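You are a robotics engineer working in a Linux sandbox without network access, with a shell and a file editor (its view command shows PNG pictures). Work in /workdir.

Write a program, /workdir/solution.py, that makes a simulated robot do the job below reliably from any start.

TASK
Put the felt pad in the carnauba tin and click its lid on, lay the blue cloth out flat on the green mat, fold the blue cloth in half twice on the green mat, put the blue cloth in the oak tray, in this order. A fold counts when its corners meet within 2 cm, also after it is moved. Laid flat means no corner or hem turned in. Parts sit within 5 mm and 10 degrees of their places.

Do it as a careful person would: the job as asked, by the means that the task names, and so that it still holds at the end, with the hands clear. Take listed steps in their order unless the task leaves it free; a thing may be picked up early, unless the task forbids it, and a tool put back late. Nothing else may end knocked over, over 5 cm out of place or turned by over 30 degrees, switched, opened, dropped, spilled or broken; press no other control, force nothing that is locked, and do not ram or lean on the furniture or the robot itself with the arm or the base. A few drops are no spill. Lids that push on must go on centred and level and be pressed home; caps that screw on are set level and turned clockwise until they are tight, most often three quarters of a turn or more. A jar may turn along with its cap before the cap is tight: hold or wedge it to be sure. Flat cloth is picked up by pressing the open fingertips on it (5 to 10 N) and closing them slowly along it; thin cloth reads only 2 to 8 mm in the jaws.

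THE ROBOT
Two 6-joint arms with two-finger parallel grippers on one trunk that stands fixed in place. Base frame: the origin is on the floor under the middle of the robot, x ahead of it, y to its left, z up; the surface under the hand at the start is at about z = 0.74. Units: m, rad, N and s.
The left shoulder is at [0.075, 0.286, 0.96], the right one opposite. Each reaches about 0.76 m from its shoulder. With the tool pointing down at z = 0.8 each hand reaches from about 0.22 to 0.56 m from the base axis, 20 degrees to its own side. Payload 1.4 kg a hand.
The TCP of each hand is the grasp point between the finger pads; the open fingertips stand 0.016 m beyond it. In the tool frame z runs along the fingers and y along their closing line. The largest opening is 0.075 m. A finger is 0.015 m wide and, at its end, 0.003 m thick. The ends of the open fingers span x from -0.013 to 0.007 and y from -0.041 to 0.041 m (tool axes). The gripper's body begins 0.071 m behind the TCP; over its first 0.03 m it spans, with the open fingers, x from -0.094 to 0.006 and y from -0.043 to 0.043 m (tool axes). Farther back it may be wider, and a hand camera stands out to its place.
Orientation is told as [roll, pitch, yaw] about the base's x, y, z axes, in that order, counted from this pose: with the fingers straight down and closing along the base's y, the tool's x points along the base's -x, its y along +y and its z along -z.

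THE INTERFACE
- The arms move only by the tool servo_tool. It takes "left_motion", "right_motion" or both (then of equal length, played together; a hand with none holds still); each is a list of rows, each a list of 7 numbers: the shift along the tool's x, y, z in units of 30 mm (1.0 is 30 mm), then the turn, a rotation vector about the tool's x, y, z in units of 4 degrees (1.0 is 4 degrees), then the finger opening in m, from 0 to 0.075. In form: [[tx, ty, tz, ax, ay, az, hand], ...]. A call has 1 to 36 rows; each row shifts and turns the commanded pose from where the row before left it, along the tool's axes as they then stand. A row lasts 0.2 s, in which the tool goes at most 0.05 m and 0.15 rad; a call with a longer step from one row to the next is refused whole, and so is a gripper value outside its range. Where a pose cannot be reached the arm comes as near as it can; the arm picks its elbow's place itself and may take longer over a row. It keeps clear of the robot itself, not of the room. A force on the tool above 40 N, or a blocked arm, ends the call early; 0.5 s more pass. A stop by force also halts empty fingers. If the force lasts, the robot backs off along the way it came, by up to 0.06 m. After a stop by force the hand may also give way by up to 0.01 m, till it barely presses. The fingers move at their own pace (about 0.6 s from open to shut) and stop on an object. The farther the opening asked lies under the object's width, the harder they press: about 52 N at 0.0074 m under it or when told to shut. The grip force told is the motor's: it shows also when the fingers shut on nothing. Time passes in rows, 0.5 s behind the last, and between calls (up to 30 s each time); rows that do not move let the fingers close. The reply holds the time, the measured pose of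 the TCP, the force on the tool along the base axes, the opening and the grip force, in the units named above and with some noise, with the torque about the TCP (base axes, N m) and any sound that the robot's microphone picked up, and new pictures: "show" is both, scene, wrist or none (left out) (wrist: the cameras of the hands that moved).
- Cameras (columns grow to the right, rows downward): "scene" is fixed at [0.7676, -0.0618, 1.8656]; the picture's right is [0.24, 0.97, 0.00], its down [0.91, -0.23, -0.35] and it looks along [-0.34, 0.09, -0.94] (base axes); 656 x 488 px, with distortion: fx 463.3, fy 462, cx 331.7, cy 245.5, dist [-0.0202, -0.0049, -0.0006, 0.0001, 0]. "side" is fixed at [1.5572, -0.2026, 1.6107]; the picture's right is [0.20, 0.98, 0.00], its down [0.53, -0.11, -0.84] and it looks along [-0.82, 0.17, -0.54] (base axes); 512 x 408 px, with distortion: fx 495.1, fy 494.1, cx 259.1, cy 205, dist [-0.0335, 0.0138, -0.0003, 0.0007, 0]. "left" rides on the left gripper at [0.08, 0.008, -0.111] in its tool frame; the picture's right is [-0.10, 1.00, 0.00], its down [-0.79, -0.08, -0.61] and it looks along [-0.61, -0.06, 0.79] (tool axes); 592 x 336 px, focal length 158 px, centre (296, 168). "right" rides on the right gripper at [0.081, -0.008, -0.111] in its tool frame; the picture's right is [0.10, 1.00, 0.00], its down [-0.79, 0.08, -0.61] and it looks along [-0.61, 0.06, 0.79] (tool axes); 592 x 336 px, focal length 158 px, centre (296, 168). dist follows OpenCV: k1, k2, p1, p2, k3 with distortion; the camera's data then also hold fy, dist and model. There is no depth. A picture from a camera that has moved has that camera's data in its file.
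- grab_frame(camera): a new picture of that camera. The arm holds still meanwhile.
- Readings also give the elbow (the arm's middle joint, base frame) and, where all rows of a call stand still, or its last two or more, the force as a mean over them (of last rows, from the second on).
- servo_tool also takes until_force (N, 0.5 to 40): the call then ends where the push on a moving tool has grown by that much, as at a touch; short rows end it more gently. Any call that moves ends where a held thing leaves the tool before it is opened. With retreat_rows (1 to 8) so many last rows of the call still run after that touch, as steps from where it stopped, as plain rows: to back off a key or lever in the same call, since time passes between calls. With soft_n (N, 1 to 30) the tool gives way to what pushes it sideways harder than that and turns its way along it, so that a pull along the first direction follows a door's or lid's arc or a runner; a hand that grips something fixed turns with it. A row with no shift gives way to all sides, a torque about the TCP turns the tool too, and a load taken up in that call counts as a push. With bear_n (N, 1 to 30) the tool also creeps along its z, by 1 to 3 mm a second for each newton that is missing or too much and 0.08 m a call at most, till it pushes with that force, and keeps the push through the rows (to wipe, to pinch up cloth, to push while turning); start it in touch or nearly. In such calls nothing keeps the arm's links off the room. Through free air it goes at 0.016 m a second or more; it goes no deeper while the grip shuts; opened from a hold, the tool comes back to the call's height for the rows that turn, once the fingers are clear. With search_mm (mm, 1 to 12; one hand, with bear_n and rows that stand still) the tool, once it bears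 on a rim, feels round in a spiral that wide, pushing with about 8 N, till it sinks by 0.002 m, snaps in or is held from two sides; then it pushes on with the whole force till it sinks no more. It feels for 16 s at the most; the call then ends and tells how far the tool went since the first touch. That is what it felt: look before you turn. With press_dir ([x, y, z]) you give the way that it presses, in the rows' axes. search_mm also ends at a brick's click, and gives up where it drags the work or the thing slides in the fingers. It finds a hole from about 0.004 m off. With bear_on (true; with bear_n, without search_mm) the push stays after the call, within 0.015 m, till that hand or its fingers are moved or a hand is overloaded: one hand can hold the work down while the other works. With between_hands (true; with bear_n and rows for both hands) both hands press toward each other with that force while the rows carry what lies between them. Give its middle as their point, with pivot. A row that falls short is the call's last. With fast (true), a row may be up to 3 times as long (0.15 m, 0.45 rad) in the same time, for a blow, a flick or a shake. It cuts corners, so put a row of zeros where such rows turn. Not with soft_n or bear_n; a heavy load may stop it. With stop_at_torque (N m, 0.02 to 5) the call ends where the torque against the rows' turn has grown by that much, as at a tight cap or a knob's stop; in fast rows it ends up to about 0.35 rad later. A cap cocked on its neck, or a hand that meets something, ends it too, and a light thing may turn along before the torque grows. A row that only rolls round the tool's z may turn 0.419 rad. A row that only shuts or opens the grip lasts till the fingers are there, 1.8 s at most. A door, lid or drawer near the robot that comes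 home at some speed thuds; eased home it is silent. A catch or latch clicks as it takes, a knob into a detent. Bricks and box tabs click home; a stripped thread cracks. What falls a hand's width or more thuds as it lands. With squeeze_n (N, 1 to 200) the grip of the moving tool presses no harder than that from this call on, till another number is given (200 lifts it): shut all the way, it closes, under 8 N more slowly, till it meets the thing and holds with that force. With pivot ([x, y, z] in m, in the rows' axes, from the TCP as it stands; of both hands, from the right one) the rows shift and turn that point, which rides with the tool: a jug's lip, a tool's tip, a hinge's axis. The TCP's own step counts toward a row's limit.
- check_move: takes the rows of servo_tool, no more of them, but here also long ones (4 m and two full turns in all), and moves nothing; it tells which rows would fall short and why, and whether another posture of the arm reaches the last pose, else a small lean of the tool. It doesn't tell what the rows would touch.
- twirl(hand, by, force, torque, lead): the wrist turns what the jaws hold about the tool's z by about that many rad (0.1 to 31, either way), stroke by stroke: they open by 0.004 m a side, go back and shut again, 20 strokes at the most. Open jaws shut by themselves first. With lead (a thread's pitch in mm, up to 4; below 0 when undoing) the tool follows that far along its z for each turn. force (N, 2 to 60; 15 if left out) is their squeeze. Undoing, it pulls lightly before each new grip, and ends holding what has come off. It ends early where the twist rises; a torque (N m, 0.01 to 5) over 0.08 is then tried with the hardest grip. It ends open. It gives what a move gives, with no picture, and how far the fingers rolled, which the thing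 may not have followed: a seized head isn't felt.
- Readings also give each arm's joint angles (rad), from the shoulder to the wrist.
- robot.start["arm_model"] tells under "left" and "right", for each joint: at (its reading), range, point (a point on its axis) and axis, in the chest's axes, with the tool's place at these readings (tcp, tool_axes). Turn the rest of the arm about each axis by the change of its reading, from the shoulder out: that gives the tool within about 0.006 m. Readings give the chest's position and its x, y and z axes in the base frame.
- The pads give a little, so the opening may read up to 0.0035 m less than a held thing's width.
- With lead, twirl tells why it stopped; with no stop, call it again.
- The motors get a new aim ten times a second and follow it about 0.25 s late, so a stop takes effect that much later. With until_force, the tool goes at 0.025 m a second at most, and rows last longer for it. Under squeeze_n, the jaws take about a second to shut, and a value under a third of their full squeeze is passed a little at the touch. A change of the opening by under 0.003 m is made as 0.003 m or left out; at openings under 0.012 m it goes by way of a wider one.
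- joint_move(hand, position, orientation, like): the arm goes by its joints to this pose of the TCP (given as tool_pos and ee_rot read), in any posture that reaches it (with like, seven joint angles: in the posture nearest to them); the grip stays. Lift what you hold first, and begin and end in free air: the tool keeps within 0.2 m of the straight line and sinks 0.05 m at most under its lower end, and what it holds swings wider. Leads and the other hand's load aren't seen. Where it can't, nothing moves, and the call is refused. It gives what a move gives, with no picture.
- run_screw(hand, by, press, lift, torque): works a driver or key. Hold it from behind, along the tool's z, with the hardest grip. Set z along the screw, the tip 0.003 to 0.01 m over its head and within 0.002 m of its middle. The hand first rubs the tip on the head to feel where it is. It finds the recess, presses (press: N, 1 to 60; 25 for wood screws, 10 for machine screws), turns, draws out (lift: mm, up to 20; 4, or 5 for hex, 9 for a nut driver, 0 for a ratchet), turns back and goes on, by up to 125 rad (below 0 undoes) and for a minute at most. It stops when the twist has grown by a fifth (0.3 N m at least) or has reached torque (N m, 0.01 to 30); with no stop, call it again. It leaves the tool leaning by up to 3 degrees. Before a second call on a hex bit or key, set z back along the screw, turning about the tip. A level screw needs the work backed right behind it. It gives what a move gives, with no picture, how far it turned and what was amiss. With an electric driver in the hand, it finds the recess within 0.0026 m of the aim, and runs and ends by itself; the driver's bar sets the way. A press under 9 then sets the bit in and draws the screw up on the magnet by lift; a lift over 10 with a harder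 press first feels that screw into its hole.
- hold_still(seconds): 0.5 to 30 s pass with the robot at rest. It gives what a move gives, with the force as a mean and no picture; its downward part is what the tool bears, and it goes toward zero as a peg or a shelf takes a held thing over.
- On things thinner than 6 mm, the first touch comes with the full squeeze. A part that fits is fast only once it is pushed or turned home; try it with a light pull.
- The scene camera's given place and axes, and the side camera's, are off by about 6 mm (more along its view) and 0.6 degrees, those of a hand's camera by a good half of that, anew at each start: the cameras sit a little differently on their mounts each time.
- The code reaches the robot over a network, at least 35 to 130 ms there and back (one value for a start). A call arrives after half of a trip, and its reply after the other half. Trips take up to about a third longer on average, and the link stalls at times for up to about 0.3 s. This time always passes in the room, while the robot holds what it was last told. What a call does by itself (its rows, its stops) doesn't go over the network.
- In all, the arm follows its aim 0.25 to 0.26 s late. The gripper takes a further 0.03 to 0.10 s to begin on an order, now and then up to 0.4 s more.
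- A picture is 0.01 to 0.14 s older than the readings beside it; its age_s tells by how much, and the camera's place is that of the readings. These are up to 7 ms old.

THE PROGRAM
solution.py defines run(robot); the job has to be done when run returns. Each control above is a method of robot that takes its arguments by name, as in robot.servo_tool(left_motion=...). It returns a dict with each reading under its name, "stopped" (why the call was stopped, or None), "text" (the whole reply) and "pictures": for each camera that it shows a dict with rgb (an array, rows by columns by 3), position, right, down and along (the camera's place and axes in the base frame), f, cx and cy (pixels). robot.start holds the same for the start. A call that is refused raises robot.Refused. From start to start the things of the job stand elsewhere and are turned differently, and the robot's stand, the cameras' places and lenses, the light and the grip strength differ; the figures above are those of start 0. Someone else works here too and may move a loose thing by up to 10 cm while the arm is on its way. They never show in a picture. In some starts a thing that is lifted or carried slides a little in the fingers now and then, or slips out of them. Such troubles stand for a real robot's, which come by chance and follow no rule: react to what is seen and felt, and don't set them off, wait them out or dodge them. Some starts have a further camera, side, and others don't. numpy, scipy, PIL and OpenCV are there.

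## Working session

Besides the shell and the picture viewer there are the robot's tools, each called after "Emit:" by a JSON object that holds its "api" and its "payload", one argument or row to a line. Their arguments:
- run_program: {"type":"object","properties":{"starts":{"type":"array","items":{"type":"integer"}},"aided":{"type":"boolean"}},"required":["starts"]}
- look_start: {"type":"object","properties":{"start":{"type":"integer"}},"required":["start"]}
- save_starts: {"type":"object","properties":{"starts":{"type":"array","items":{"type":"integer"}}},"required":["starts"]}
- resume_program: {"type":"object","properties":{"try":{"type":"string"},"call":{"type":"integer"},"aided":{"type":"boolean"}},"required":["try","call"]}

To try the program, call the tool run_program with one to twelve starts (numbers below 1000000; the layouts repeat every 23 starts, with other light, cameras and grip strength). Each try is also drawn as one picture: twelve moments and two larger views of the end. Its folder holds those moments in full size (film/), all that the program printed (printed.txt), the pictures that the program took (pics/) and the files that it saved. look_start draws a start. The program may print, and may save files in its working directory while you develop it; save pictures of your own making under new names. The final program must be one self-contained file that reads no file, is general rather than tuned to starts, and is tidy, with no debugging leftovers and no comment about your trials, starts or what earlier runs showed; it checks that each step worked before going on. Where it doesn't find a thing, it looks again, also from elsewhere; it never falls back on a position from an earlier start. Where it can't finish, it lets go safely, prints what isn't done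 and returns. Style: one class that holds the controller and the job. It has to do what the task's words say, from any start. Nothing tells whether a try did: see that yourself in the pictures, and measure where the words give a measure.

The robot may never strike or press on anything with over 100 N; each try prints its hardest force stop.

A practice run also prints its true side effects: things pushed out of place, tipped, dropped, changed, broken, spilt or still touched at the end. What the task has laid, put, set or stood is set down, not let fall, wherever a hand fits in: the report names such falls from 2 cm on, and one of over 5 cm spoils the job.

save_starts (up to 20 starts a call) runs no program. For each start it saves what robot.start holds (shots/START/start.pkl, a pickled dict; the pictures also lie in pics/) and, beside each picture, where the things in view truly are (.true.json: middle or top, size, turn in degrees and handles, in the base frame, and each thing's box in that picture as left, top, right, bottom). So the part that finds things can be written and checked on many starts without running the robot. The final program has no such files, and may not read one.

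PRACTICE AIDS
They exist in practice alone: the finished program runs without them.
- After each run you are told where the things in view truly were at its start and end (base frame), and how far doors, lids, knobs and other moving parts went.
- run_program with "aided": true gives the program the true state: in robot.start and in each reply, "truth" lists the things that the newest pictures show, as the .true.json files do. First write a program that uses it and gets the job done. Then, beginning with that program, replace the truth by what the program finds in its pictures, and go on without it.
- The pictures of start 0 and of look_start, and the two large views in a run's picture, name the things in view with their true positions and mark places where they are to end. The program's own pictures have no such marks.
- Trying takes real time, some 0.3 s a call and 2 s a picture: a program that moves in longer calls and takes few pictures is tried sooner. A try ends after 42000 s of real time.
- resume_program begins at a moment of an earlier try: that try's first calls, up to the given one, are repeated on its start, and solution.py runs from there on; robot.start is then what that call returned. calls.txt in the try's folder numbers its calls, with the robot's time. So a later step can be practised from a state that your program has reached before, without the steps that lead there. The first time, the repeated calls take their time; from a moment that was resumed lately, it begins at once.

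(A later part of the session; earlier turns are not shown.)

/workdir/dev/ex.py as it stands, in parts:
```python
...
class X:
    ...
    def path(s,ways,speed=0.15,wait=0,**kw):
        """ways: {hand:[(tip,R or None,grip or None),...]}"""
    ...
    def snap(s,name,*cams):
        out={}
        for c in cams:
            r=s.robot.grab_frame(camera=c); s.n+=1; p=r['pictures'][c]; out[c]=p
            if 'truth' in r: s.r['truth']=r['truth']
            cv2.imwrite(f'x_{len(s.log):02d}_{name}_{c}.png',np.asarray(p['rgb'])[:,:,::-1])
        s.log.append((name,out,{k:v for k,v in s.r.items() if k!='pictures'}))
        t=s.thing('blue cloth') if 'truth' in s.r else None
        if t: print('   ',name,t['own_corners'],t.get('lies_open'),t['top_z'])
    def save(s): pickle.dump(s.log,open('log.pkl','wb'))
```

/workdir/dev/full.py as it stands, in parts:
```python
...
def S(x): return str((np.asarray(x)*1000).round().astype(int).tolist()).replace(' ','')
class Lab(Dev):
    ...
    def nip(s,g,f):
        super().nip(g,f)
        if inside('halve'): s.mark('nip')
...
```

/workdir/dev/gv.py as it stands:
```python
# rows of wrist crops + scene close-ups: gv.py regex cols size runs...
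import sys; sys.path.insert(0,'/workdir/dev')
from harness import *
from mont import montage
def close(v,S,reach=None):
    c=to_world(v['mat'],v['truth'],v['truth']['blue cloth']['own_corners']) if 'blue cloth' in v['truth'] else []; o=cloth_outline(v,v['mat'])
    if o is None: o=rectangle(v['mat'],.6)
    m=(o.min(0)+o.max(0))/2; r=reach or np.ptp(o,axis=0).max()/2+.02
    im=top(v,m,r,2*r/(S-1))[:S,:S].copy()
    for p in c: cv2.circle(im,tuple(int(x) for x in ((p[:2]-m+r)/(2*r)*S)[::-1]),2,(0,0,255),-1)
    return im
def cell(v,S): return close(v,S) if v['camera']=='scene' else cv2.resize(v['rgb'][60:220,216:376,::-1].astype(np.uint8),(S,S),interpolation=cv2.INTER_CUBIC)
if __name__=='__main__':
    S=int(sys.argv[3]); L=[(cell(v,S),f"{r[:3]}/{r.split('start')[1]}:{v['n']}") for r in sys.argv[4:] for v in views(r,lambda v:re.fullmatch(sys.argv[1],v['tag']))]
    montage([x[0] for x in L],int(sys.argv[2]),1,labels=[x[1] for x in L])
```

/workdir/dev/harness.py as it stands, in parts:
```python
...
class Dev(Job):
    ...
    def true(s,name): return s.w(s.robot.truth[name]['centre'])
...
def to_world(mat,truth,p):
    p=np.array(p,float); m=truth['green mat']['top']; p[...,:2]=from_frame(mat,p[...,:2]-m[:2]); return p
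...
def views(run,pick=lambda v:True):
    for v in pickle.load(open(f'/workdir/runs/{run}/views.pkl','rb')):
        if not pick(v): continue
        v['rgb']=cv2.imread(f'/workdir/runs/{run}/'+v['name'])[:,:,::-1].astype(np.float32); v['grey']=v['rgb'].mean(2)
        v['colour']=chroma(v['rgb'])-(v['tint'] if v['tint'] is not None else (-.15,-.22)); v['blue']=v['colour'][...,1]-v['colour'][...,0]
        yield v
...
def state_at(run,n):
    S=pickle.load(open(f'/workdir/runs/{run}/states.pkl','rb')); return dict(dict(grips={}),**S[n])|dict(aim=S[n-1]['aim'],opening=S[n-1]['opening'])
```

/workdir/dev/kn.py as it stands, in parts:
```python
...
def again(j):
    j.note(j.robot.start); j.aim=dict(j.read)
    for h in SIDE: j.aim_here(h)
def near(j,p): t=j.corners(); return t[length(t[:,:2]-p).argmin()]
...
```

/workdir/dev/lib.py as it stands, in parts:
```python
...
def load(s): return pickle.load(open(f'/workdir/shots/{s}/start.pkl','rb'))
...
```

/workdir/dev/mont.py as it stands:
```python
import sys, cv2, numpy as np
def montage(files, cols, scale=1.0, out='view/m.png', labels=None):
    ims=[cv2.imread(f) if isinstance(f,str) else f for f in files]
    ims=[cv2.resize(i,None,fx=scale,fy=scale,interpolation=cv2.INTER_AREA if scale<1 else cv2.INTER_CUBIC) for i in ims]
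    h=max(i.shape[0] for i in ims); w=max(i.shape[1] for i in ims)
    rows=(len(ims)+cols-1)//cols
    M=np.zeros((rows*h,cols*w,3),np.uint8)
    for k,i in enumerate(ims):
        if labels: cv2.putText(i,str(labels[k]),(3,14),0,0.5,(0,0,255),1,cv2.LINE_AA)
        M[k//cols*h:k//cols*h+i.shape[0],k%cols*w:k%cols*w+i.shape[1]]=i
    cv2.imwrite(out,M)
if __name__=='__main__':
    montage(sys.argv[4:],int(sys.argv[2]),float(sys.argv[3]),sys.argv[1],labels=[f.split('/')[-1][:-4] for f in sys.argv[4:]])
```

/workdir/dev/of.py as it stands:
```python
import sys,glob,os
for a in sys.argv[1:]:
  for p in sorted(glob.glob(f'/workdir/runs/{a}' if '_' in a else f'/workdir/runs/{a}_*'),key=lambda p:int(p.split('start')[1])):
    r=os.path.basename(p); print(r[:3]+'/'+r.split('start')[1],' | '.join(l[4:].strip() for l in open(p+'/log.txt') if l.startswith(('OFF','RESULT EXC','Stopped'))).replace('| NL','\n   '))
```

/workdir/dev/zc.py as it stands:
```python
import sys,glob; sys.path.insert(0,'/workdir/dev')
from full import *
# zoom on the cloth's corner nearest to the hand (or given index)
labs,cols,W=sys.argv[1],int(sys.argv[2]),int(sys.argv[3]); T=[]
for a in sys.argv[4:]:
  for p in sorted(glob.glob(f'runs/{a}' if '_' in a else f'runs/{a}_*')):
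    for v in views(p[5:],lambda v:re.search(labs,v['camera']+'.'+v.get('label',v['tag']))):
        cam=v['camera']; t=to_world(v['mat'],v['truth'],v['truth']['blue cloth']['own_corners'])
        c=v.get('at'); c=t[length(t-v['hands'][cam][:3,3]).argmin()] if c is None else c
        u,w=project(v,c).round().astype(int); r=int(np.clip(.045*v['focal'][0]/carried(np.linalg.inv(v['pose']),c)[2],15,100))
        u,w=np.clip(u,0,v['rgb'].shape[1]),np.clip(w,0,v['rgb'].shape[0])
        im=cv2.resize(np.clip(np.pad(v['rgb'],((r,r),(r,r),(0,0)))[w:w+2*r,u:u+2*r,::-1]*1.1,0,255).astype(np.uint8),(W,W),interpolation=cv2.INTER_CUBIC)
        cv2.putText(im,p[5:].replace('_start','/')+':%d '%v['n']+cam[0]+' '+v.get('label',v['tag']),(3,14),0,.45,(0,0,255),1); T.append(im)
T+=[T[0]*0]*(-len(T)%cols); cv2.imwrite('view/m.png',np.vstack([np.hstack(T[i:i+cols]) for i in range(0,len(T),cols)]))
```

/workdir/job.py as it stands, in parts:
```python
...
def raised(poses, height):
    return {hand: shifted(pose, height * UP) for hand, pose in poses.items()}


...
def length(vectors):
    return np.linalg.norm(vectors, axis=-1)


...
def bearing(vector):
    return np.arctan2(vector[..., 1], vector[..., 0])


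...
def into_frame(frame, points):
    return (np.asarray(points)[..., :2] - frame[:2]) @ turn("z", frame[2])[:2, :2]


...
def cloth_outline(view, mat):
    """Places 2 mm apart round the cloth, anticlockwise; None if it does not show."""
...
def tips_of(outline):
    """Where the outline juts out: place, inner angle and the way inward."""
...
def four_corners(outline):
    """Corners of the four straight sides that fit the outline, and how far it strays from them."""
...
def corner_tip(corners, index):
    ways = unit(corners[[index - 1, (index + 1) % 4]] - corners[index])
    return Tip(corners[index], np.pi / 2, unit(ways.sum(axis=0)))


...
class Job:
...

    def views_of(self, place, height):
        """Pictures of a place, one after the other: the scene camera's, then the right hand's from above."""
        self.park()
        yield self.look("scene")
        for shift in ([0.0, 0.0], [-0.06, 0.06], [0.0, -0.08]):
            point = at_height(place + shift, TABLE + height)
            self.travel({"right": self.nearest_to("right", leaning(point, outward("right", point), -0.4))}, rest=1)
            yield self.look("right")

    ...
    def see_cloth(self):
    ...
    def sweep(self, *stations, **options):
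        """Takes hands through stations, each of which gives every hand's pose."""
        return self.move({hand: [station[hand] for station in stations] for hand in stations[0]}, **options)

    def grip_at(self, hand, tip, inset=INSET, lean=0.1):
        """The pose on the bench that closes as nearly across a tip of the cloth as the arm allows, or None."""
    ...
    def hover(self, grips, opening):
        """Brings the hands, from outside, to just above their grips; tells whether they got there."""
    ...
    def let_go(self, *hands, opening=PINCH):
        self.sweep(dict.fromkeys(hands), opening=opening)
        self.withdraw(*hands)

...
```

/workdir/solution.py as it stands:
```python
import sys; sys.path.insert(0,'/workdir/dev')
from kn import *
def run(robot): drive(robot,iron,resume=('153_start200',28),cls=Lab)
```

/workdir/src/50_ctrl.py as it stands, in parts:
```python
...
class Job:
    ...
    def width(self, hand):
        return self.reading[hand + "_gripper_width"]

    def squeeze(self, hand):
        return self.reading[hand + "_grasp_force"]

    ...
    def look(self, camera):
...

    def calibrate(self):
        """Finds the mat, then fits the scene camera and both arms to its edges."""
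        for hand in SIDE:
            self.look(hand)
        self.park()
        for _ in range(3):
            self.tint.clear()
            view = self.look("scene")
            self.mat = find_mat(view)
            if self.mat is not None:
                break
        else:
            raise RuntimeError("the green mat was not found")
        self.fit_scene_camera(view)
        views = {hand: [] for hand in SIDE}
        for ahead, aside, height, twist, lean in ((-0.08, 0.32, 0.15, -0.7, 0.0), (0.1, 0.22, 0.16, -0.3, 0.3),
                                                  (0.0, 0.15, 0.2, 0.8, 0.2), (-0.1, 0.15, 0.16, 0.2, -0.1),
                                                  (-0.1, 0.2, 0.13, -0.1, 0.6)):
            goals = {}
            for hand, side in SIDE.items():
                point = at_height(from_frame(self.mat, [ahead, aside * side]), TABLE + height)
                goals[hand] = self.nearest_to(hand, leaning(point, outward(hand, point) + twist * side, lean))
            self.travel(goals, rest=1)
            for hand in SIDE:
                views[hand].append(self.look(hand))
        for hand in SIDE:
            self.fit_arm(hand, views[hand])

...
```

```bash
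cd /workdir; cat > dev/cf.py <<'E'
import sys,glob; sys.path.insert(0,'/workdir/dev')
from full import *
# per lay: near-right, near-left / far-right, far-left : displacement, u(nder)/o(ver)
def faults(v):
    t=v['truth']['blue cloth']
    if t.get('lies_open',0)<.7: return '%d%%'%(100*t.get('lies_open',0))
    o=cloth_outline(v,v['mat']); c,_=four_corners(o); T=to_world(v['mat'],v['truth'],t['own_corners']); s=''
    for i in (0,3,1,2):
        k=length(T[:,:2]-c[i]).argmin(); d=length(T[k,:2]-c[i])*1000
        s+=('.' if d<16 else '%d%s'%(d,'u' if T[k,2]<TABLE+.0016 else 'o'))+('/' if i==3 else '')
    return '('+s+')'
if __name__=='__main__':
  for a in sys.argv[1:]:
    for p in sorted(glob.glob(f'runs/{a}_*')):
        print(p[5:].replace('_start','/'),*[v['tag']+faults(v) for v in views(p[5:],lambda v:v['tag'] in tuple('alHSU'))][:14])
E
python3 dev/cf.py 069 098; python3 - <<'E'
import json,glob,collections
print(sorted((tuple(t['top'][:2]),s) for s in range(23) for t in (lambda d:d if isinstance(d,list) else d.get('things',d))(json.load(open(glob.glob(f'/workdir/shots/{s}/**/*scene.true.json',recursive=True)[0]))) if t['name']=='green mat'))
E
```

```text
069/0 H42% a(103o34o/..) a(../..) l(../..) S(../..) H52% a65% a(65o./21o.) H38% a53% a(37o48o/..) a(45u./..) l(33o./..) S(35o./..)
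069/1 H35% a46% a(91o./17o.) H39% a48% a(../57o18o) l(../..) S(../..) S(../..) H25% H37% a36% H41% a39%
069/11 H40% a54% a(67u./.16o) l(../..) S(../..) H38% a38% H30% a44% a(.49u/26o.) H31% a(74o47o/..) a(../.30u) l(../..)
069/12 H26% a34% a67% H40% a(.16o/.46u) a(.34u/.28u) l(../.43o) a(../.28u) l(../.37u) S(../.33u) S(../.36u) a(.34u/.29o) l(../.36u) S(../.32u)
069/16 H30% a26% a67% a(../..) l(../..) a(../..) l(../..) H40% a49% a(93o32o/22o30o) a(57o25o/..) a(90o16o/.16o) l(41o28o/56u.) H50%
069/2 H34% a35% H40% H38% a44% H34% a23% H23% H35% a53% a(.40u/.34o) a(.46o/..) l(.48o/49o47o) a51%
069/21 H28% a52% a55% a47% H38% a52% a(.17o/..) a(../.16o) l(../..) S(../..) S(../..) H28% a37% a56%
069/3 H36% a(.36u/.69u) l(.23o/.58u) a43% H28% a47% H28% a30% a30% H38% a(../..) l(../..) S(../..) S(../..)
069/4
069/5 H36% a43% a46% a(../..) l(../..) S(../..) S(../..) H28% H39% a39% a33% a(.46u/17o.) l(.36u/..) a(.37u/..)
069/6 H30% a44% a68% H42% a(54o./40u.) a(51o./..) l(20o./25u.) a(26u./..) l(20u./..) S(18u./..) S(16o./..) a(24u./29u.) l(16u./..) S(../..)
069/7 H39% a(105o./80u.) l(83o18o/76o.) a(77o./75u26u) l(59o./..) a(77o./.28u) l(37o./..) a(19u./.29u) l(../30o.) S(../..) S(../..) H20% H14% H16%
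098/100 H25% H37% a(46u./103u.) l(40o./..) a44% a(72o./..) a(../..) l42% H38% a33% a33% H30% a45% H43%
098/101 H37% a37% a56% a67% l45% a28% H26% a24% a34% a46% H46% H46% H46% H46%
098/102 H43% a48% a(23u23u/..) l(../..) S(../..) S(../..)
098/103 H31% a40% a69% H43% a36% a41% a34% H33% a(45o38u/.18u) a39% H40% a67% a31% a43%
098/104 H42% a(.59u/21o61u) l40% H40% a50% a63% a63% H40% a(.18u/17o33u) a(../..) l(../..) a(../.21u) l(../..) S(../..)
098/105
098/106 H37% a33% a40% a(51u./16u17u) l(50u25o/22u25u) a(54u./32u24u) l38% H39% a39% H38% H37% a28% H27% a33%
098/107 H22% H22% H40% a(54u./66u.) a(66u./..) a38% a50% a(22o./..) a(../16o.) l(../..) S(../..)
098/108 H34% a54% a(.70u/.73u) a(.47u/.57u) a42% a56% l28% H23% a26% a32% a33% a(33u37u/17o30o) l25% H28%
098/109 H24%
098/110 H35% a52% H56% a(../21u.) a38% H32% a28% a42% a(../19o.) a44% H30% a32% a31% H33%
098/111 H28% H28% H33% a45% a(.51o/..) l42% H40% a66% a38% H28% a44% a32% H32% H33%
[((0.42, -0.18), 2), ((0.42, -0.18), 3), ((0.42, -0.13), 9), ((0.42, -0.13), 13), ((0.42, -0.08), 12), ((0.47, -0.13), 10), ((0.47, -0.13), 18), ((0.47, -0.08), 7), ((0.47, -0.08), 17), ((0.47, -0.03), 8), ((0.47, 0.02), 0), ((0.47, 0.02), 6), ((0.47, 0.02), 11), ((0.52, -0.18), 20), ((0.52, -0.13), 1), ((0.52, -0.13), 5), ((0.52, -0.13), 19), ((0.52, -0.08), 21), ((0.52, -0.08), 22), ((0.52, -0.03), 4), ((0.52, -0.03), 15), ((0.52, 0.02), 14), ((0.57, -0.13), 16)]
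```

```bash
cd /workdir; cat >> dev/kn.py <<'E'
def crease(j):
    again(j); c=four_corners(j.see_cloth())[0]; T={'right':corner_tip(c,0),'left':corner_tip(c,2)}
    def see(f):
        for h in SIDE: j.look(h,'ar'); j.views[-1]['label']='f%s'%f
        print('OFF',f,*[S(np.r_[into_frame(np.r_[t.place,bearing(t.inward)],near(j,t.place)),near(j,t.place)[2]-TABLE]) for t in T.values()],*['w%.1f g%.0f'%(j.width(h)*1000,j.squeeze(h)) for h in T])
    g={h:j.grip_at(h,t) for h,t in T.items()}; j.hover(g,PINCH); see('0')
    for sec in (0,25):
        j.nip(g,6.5); see('nip')
        if sec: j.robot.hold_still(seconds=sec)
        j.sweep(raised(g,.007)); j.let_go(*SIDE); j.hover(g,PINCH); see(sec)
    j.robot.hold_still(seconds=30); j.robot.hold_still(seconds=30); see('wait')
E
sed -i 's/iron/crease/' solution.py
```

```text
(no output)
```

Emit:
{"api": "resume_program", "payload": {
  "try": "147_start200",
  "call": 239,
  "aided": true
}}

```text
start 200: the program ran to its end; ended at 587 s after 47 calls; force stops 0; side effects: none; picture: runs/156_start200/film.png
truly, at the start (base frame, m): felt pad middle [0.563, -0.334, 0.757], turned -63.0 degrees; carnauba tin lid middle [0.472, -0.453, 0.765], turned -153.0 degrees; blue cloth middle [0.628, 0.244, 0.757], its own corners [[0.571, 0.268, 0.741], [0.553, 0.182, 0.758], [0.742, 0.267, 0.741], [0.665, 0.367, 0.741]], 27% lying open; green mat top [0.57, -0.13, 0.74], turned -90.0 degrees; oak tray top [0.591, -0.342, 0.748], turned -63.0 degrees; carnauba wax tin middle [0.43, -0.368, 0.769], turned -63.0 degrees; oak tray middle [0.554, -0.361, 0.756], turned -63.0 degrees
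truly, at the end (base frame, m): carnauba tin lid middle [0.409, -0.49, 0.787], turned -156.0 degrees; blue cloth middle [0.533, -0.094, 0.743], its own corners [[0.69, 0.069, 0.744], [0.379, 0.045, 0.751], [0.387, -0.255, 0.741], [0.662, -0.213, 0.751]], 87% lying open; green mat top [0.57, -0.13, 0.74], turned -90.0 degrees; oak tray top [0.569, -0.458, 0.748], turned -61.0 degrees; carnauba wax tin middle [0.409, -0.49, 0.769], turned -63.0 degrees; oak tray middle [0.532, -0.479, 0.756], turned -61.0 degrees
 real 270 cpu 1
```

```bash
cd /workdir; python3 dev/of.py 156; python3 dev/zc.py 'right.f' 6 250 156; cp view/m.png /tmp/a.png;  python3 dev/zc.py 'left.f' 6 250 156; python3 -c "
import cv2,numpy as np; cv2.imwrite('view/m.png',np.vstack([cv2.imread('/tmp/a.png'),cv2.imread('view/m.png')]))"
```

```text
156/200 0 [2,1,1] [-2,0,1] w38.1 g0 w38.1 g0 | nip [-1,1,22] [20,5,14] w2.9 g9 w2.7 g9 | 0 [8,-12,2] [-3,-2,6] w37.8 g0 w37.8 g0 | nip [20,1,17] [22,1,9] w1.9 g47 w2.9 g9 | 25 [24,-7,1] [-9,-7,4] w38.1 g0 w37.9 g0 | wait [24,-7,1] [-9,-7,4] w38.1 g0 w37.9 g0
```

View /workdir/view/m.png

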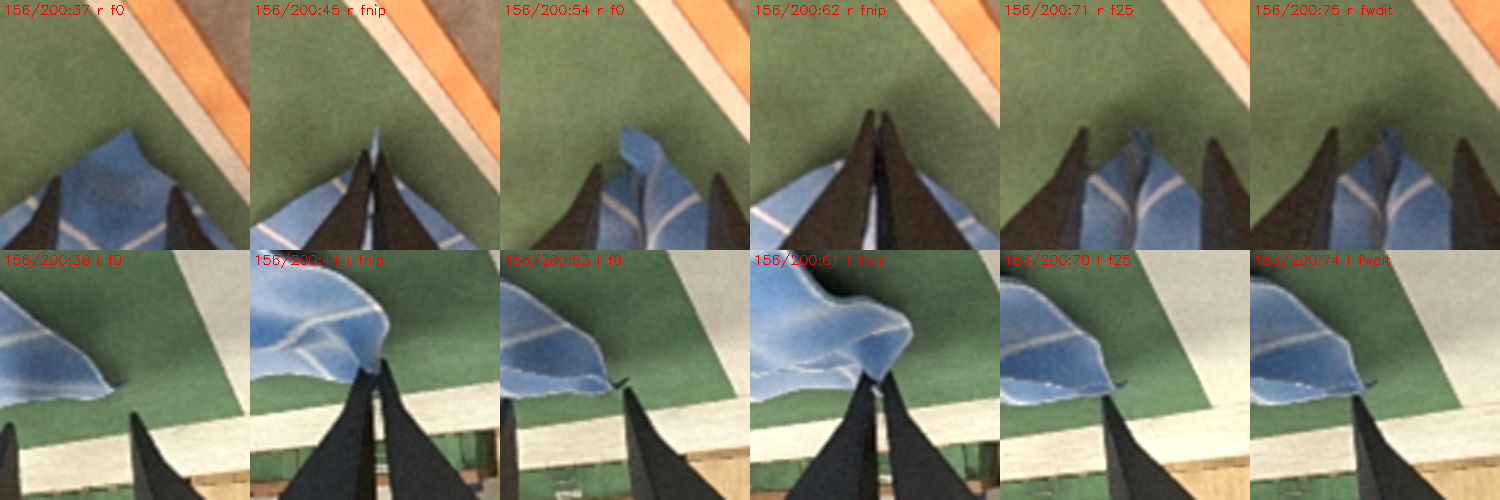

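```bash
cd /workdir; cat > dev/tp.py <<'E'
import sys,glob; sys.path.insert(0,'/workdir/dev')
from full import *
D=[]
for a in sys.argv[1:]:
  for p in sorted(glob.glob(f'runs/{a}_*')):
    St=pickle.load(open(p+'/states.pkl','rb')); V=list(views(p[5:],lambda v:v['camera']=='scene' and v['tag'] not in('views_of','calibrate'))); out=[]
    for v,w in zip(V,V[1:]):
        if w['tag'] not in tuple('alH') or v['tag'] not in tuple('alHS'): continue
        t=v['truth']['blue cloth']; T=to_world(v['mat'],v['truth'],t['own_corners'])[:,:2]; o=cloth_outline(v,v['mat']); tips=tips_of(o)
        if t['lies_open']>.7: continue
        vis=[k for k in range(4) if min(length(x.place-T[k]) for x in tips)<.02]
        g=St[w['n']-1]['grips']; who=lambda q:(lambda d:str(d.argmin()) if d.min()<.038 else '~' if d.min()<.07 else 'x')(length(T-q[:2,3]))
        ch=''.join(who(g[h]) for h in SIDE) if w['tag']!='H' else 'H'
        out.append('%s[%s]%s>%d'%(v['tag'],''.join(map(str,vis)),ch,100*w['truth']['blue cloth']['lies_open'])); D.append((v['tag'],vis,ch,w['truth']['blue cloth']['lies_open']))
    print(p[5:].replace('_start','/'),*out[:11])
import collections
C=collections.defaultdict(list)
for tag,vis,ch,r in D:
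    k='H' if ch=='H' else ('adj' if (int(ch[0])-int(ch[1]))%2 else 'diag') if ch.isdigit() else ''.join(sorted(re.sub(r'\d','c',ch)))
    C[k].append(r)
for k,r in C.items(): print(k,len(r),'%.2f'%np.mean(np.array(r)>.7),'%.2f'%np.mean(r))
for tg in 'Ha': print(tg,collections.Counter(('adj' if any((a-b)%2 for a in v for b in v) else len(v)) for t,v,_,_ in D if t==tg))
E
python3 dev/tp.py 069; python3 dev/gv.py 'H' 10 150 069_start0 069_start1 069_start2 069_start3 069_start5 069_start6 069_start11 069_start12 069_start21
```

```text
069/0 H[13]~x>75 H[]x3>65 a[01]03>76 H[1]13>53 a[1]~3>85 H[02]1~>55 a[123]23>83
069/1 H[0123]3~>46 a[0123]21>74 H[13]3x>48 a[123]21>80 H[123]H>37 H[0]xx>36 a[0]H>41 H[023]02>39 a[02]x2>56 a[02]03>63 a[23]H>30
069/11 H[03]3x>54 a[123]21>79 H[123]12>38 a[013]H>30 H[1]xx>44 a[1]21>77 H[02]~~>79 H[]~~>44 a[0]12>84 H[123]3~>48 a[03]01>88
069/12 H[02]~0>34 a[12]30>67 a[0123]H>40 H[023]23>89 H[023]30>71 H[03]0~>32 a[02]H>35 H[02]0~>34 a[02]H>35
069/16 H[0]~0>26 a[03]~x>67 a[03]30>85 H[01]3x>49 a[12]21>74 H[13]~1>50 a[123]21>71 l[0123]21>64 a[123]30>65 a[23]2x>62
069/2 H[01]~~>35 a[01]H>40 H[1]H>38 H[12]3x>44 a[12]H>34 H[2]23>23 a[02]H>23 H[2]H>35 H[02]2~>53 a[02]30>78 a[13]3x>61
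069/21 H[1]2~>52 a[0]10>55 a[03]13>47 a[23]H>38 H[02]2~>52 a[02]10>92 H[1]~1>37 a[2]~2>56 a[012]02>48 a[023]H>28 H[02]10>26
069/3 H[12]21>87 a[1]H>28 H[012]x1>47 a[12]H>28 H[0123]20>30 a[023]23>30 a[023]H>38 H[0123]23>88 l[03]H>44 H[0123]01>67 a[0123]32>85
069/4
069/5 H[01]~0>43 a[01]2~>46 a[0123]30>92 H[023]H>39 H[01]xx>39 a[01]31>33 a[01]01>91 H[2]02>39 a[123]H>30 H[123]12>42 a[23]~2>46
069/6 H[123]~1>44 a[123]21>68 a[123]H>42 H[13]3~>83 H[23]H>37 H[0]xx>42 a[02]30>40 a[023]xx>39 a[02]20>40 a[023]x~>47 a[12]21>87
069/7 H[123]3~>79 H[]H>14 H[]H>16 H[2]H>15 H[23]H>27 H[123]H>34 H[023]x0>65 a[03]23>71
x~ 4 0.25 0.55
cx 12 0.00 0.56
adj 45 0.69 0.72
diag 9 0.00 0.41
c~ 22 0.14 0.51
H 29 0.00 0.33
xx 5 0.00 0.40
~~ 4 0.25 0.47
H Counter({'adj': 30, 1: 15, 2: 13, 0: 4})
a Counter({'adj': 48, 2: 10, 1: 8})
```

View /workdir/view/m.png

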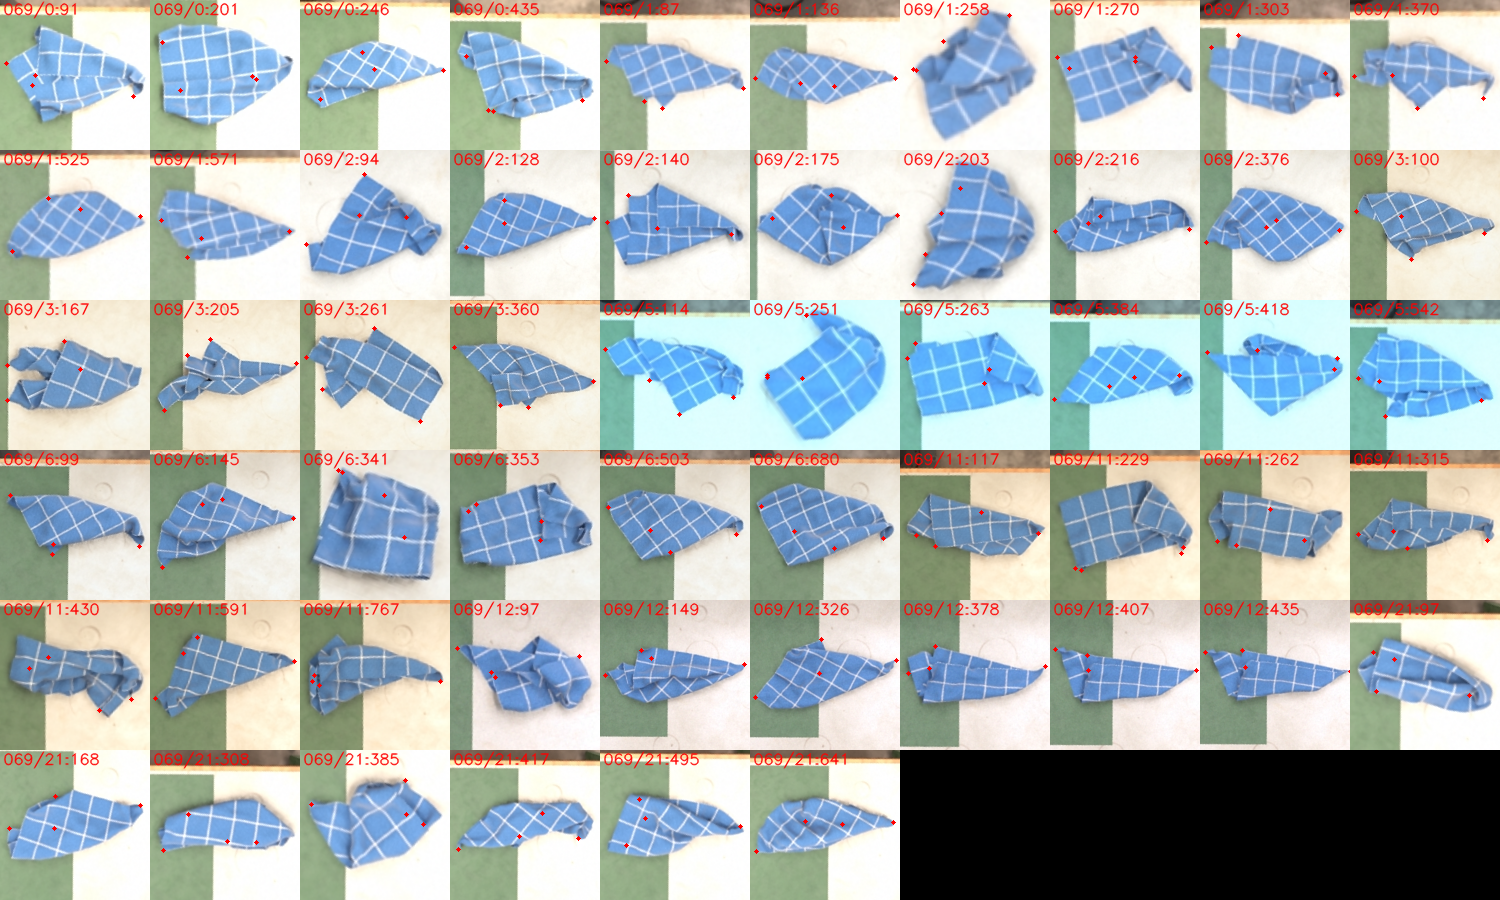

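```bash
cd /workdir; cat > /tmp/a.py <<'E'
import sys,glob,json; sys.path.insert(0,'/workdir/dev')
from full import *
for s in range(23):
    d=json.load(open(glob.glob(f'/workdir/shots/{s}/**/*scene.true.json',recursive=True)[0])); d=d if isinstance(d,list) else d.get('things',d)
    print(s,*[(t['name'].split()[-1],S((t.get('top') or t.get('centre') or t.get('middle'))[:2])) for t in d if not(t['name']=='oak tray' and 'top' not in t)],[t.get('turn') or t.get('turn_deg') or t.get('yaw_deg') for t in d if t['name']=='oak tray'][:1])
E
python3 /tmp/a.py | tr -d "'()"; tail -8 runs/098_start105/log.txt | cut -c1-200; cat src/40_tray_vision.py | sed -n 1,30p; cat dev/ed.py dev/gv.py
```

```text
0 pad, [379,-412] lid, [506,-334] cloth, [497,381] mat, [470,20] tray, [355,-394] tin, [515,-429] [None]
1 pad, [470,-484] lid, [431,-628] cloth, [507,168] mat, [520,-130] tray, [499,-480] tin, [359,-566] [None]
2 pad, [400,-487] lid, [280,-398] cloth, [446,201] mat, [420,-180] tray, [392,-515] tin, [364,-354] [None]
3 pad, [401,-523] lid, [433,-668] cloth, [461,138] mat, [420,-180] tray, [426,-506] tin, [340,-646] [None]
4 pad, [512,-299] lid, [533,-151] cloth, [575,292] mat, [520,-30] tray, [484,-306] [None]
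5 pad, [456,-479] lid, [469,-628] cloth, [556,204] mat, [520,-130] tray, [483,-466] tin, [380,-594] [None]
6 pad, [442,-314] lid, [579,-257] cloth, [550,362] mat, [470,20] tray, [421,-293] tin, [574,-352] [None]
7 pad, [443,-473] lid, [576,-406] cloth, [496,241] mat, [470,-80] tray, [421,-454] tin, [578,-501] [None]
8 pad, [447,-412] lid, [499,-552] cloth, [511,252] mat, [470,-30] tray, [469,-392] tin, [405,-543] [None]
9 pad, [369,-440] lid, [442,-311] cloth, [417,241] mat, [420,-130] tray, [339,-436] tin, [496,-389] [None]
10 pad, [414,-396] lid, [546,-465] cloth, [516,184] mat, [470,-130] tray, [417,-366] tin, [470,-521] [None]
11 pad, [442,-253] lid, [590,-246] cloth, [518,390] mat, [470,20] tray, [429,-226] tin, [553,-333] [None]
12 pad, [382,-345] lid, [400,-197] cloth, [400,231] mat, [420,-80] tray, [353,-352] tin, [480,-248] [None]
13 pad, [328,-411] lid, [343,-559] cloth, [406,218] mat, [420,-130] tray, [354,-397] tin, [254,-526] [None]
14 pad, [479,-420] lid, [444,-275] cloth, [562,357] mat, [520,20] tray, [455,-437] tin, [537,-296] [None]
15 pad, [542,-405] lid, [552,-257] cloth, [541,337] mat, [520,-30] tray, [514,-415] [None]
16 pad, [563,-334] lid, [472,-453] cloth, [628,244] mat, [570,-130] tray, [591,-342] tin, [430,-368] [None]
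17 pad, [519,-381] lid, [508,-233] cloth, [437,286] mat, [470,-80] tray, [492,-394] [None]
18 pad, [500,-459] lid, [400,-348] cloth, [447,220] mat, [470,-130] tray, [487,-486] tin, [491,-322] [None]
19 pad, [569,-421] lid, [422,-398] cloth, [524,270] mat, [520,-130] tray, [575,-450] tin, [476,-320] [None]
20 pad, [476,-414] lid, [521,-556] cloth, [500,167] mat, [520,-180] tray, [499,-395] tin, [427,-542] [None]
21 pad, [504,-333] lid, [517,-482] cloth, [523,199] mat, [520,-80] tray, [531,-320] tin, [428,-448] [None]
22 pad, [460,-380] lid, [580,-468] cloth, [541,280] mat, [520,-80] tray, [467,-351] tin, [496,-512] [None]
#17 t21+2.6 calibrate l[0.3   0.088 0.869] F[ 1 -1 -1] w75.1 g0 r[ 0.302 -0.311  0.87 ] F[0 0 2] w75.1 g0 
fit left px 0.18756303748577147 cpu 0.2 [ 0.2  0.3  0.1 -0.   0.3  1.   0.1 -0.   0.   1.2 -0.7  1.   0.8 -0.   0.1 -0.3 -0.2 -1.1  1.4 -0.4 -0.3 -0.6]
fit right px 0.16147471681066794 cpu 0.2 [-0.   0.2  0.3 -0.2  0.3 -0.4 -0.1  0.   0.   0.7 -0.8  1.   0.1 -0.4 -0.7 -0.  -0.5 -0.5 -0.1  0.4  0.4  0.7]
#20 t26+4.7 park l[0.181 0.549 0.979] F[-1 -1  1] w75.1 g0 r[ 0.181 -0.548  0.98 ] F[ 0  1 -1] w75.1 g0 
#23 t29+3.5 views_of_tin r[ 0.237 -0.505  0.827] F[ 0 -1  0] w75.1 g0 
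#25 t31+2.2 park r[ 0.181 -0.549  0.976] F[0 1 0] w75.1 g0 
Stopped: a part lies out of reach. Not done: pad into the tin; lid on the tin; cloth laid flat and folded twice; cloth into the tray.
RESULT None
# ---------------------------------------------------------------- the tray and its things in pictures

def from_above(view, name, places, height):
    """A channel of the picture at places of one height; NaN where they do not show."""
    pixels = project(view, at_height(places, height))
    values = sample(view[name], pixels)
    values[sample(view["blind"], pixels) > 0] = np.nan
    return values


def matched(image, pattern):
    return cv2.filter2D(image.astype(np.float32), -1, pattern.astype(np.float32), borderType=cv2.BORDER_CONSTANT)


def edge_votes(view, places, height, patterns):
    """For each pattern (weights, bearings of its normals) and place, how well edges of the picture run along it."""
    logs = np.log(from_above(view, "rgb", places, height) + 10)
    slope = np.nan_to_num(cv2.Sobel(logs, -1, 0, 1, ksize=5) + 1j * cv2.Sobel(logs, -1, 1, 0, ksize=5))
    edges = (slope ** 2).sum(axis=2) / ((abs(slope) ** 2).sum(axis=2) + 100)
    return np.array([(matched(edges.real, weights * np.cos(2 * normals))
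                      + matched(edges.imag, weights * np.sin(2 * normals))) / weights.sum()
                     for weights, normals in patterns])


def beyond_tray(tray, places):
    """How far places lie outside of the tray."""
    along, across = np.moveaxis(into_frame(tray, places), -1, 0)
    return np.max([along - TRAY_LEDGE, -along - TRAY_OUTER, abs(across) - TRAY_OUTER], axis=0)


def sub(f,a,b):
    f='/workdir/src/'+f.replace('.py','')+'.py'; s=open(f).read(); assert s.count(a)==1,(f,a,s.count(a)); open(f,'w').write(s.replace(a,b))
def between(f,a,b,new):
    f='/workdir/src/'+f.replace('.py','')+'.py'; s=open(f).read(); i=s.index(a); k=s.index(b,i+1) if b else len(s); open(f,'w').write(s[:i]+new+s[k:])
# rows of wrist crops + scene close-ups: gv.py regex cols size runs...
import sys; sys.path.insert(0,'/workdir/dev')
from harness import *
from mont import montage
def close(v,S,reach=None):
    c=to_world(v['mat'],v['truth'],v['truth']['blue cloth']['own_corners']) if 'blue cloth' in v['truth'] else []; o=cloth_outline(v,v['mat'])
    if o is None: o=rectangle(v['mat'],.6)
    m=(o.min(0)+o.max(0))/2; r=reach or np.ptp(o,axis=0).max()/2+.02
    im=top(v,m,r,2*r/(S-1))[:S,:S].copy()
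    for p in c: cv2.circle(im,tuple(int(x) for x in ((p[:2]-m+r)/(2*r)*S)[::-1]),2,(0,0,255),-1)
    return im
def cell(v,S): return close(v,S) if v['camera']=='scene' else cv2.resize(v['rgb'][60:220,216:376,::-1].astype(np.uint8),(S,S),interpolation=cv2.INTER_CUBIC)
if __name__=='__main__':
    S=int(sys.argv[3]); L=[(cell(v,S),f"{r[:3]}/{r.split('start')[1]}:{v['n']}") for r in sys.argv[4:] for v in views(r,lambda v:re.fullmatch(sys.argv[1],v['tag']))]
    montage([x[0] for x in L],int(sys.argv[2]),1,labels=[x[1] for x in L])
```

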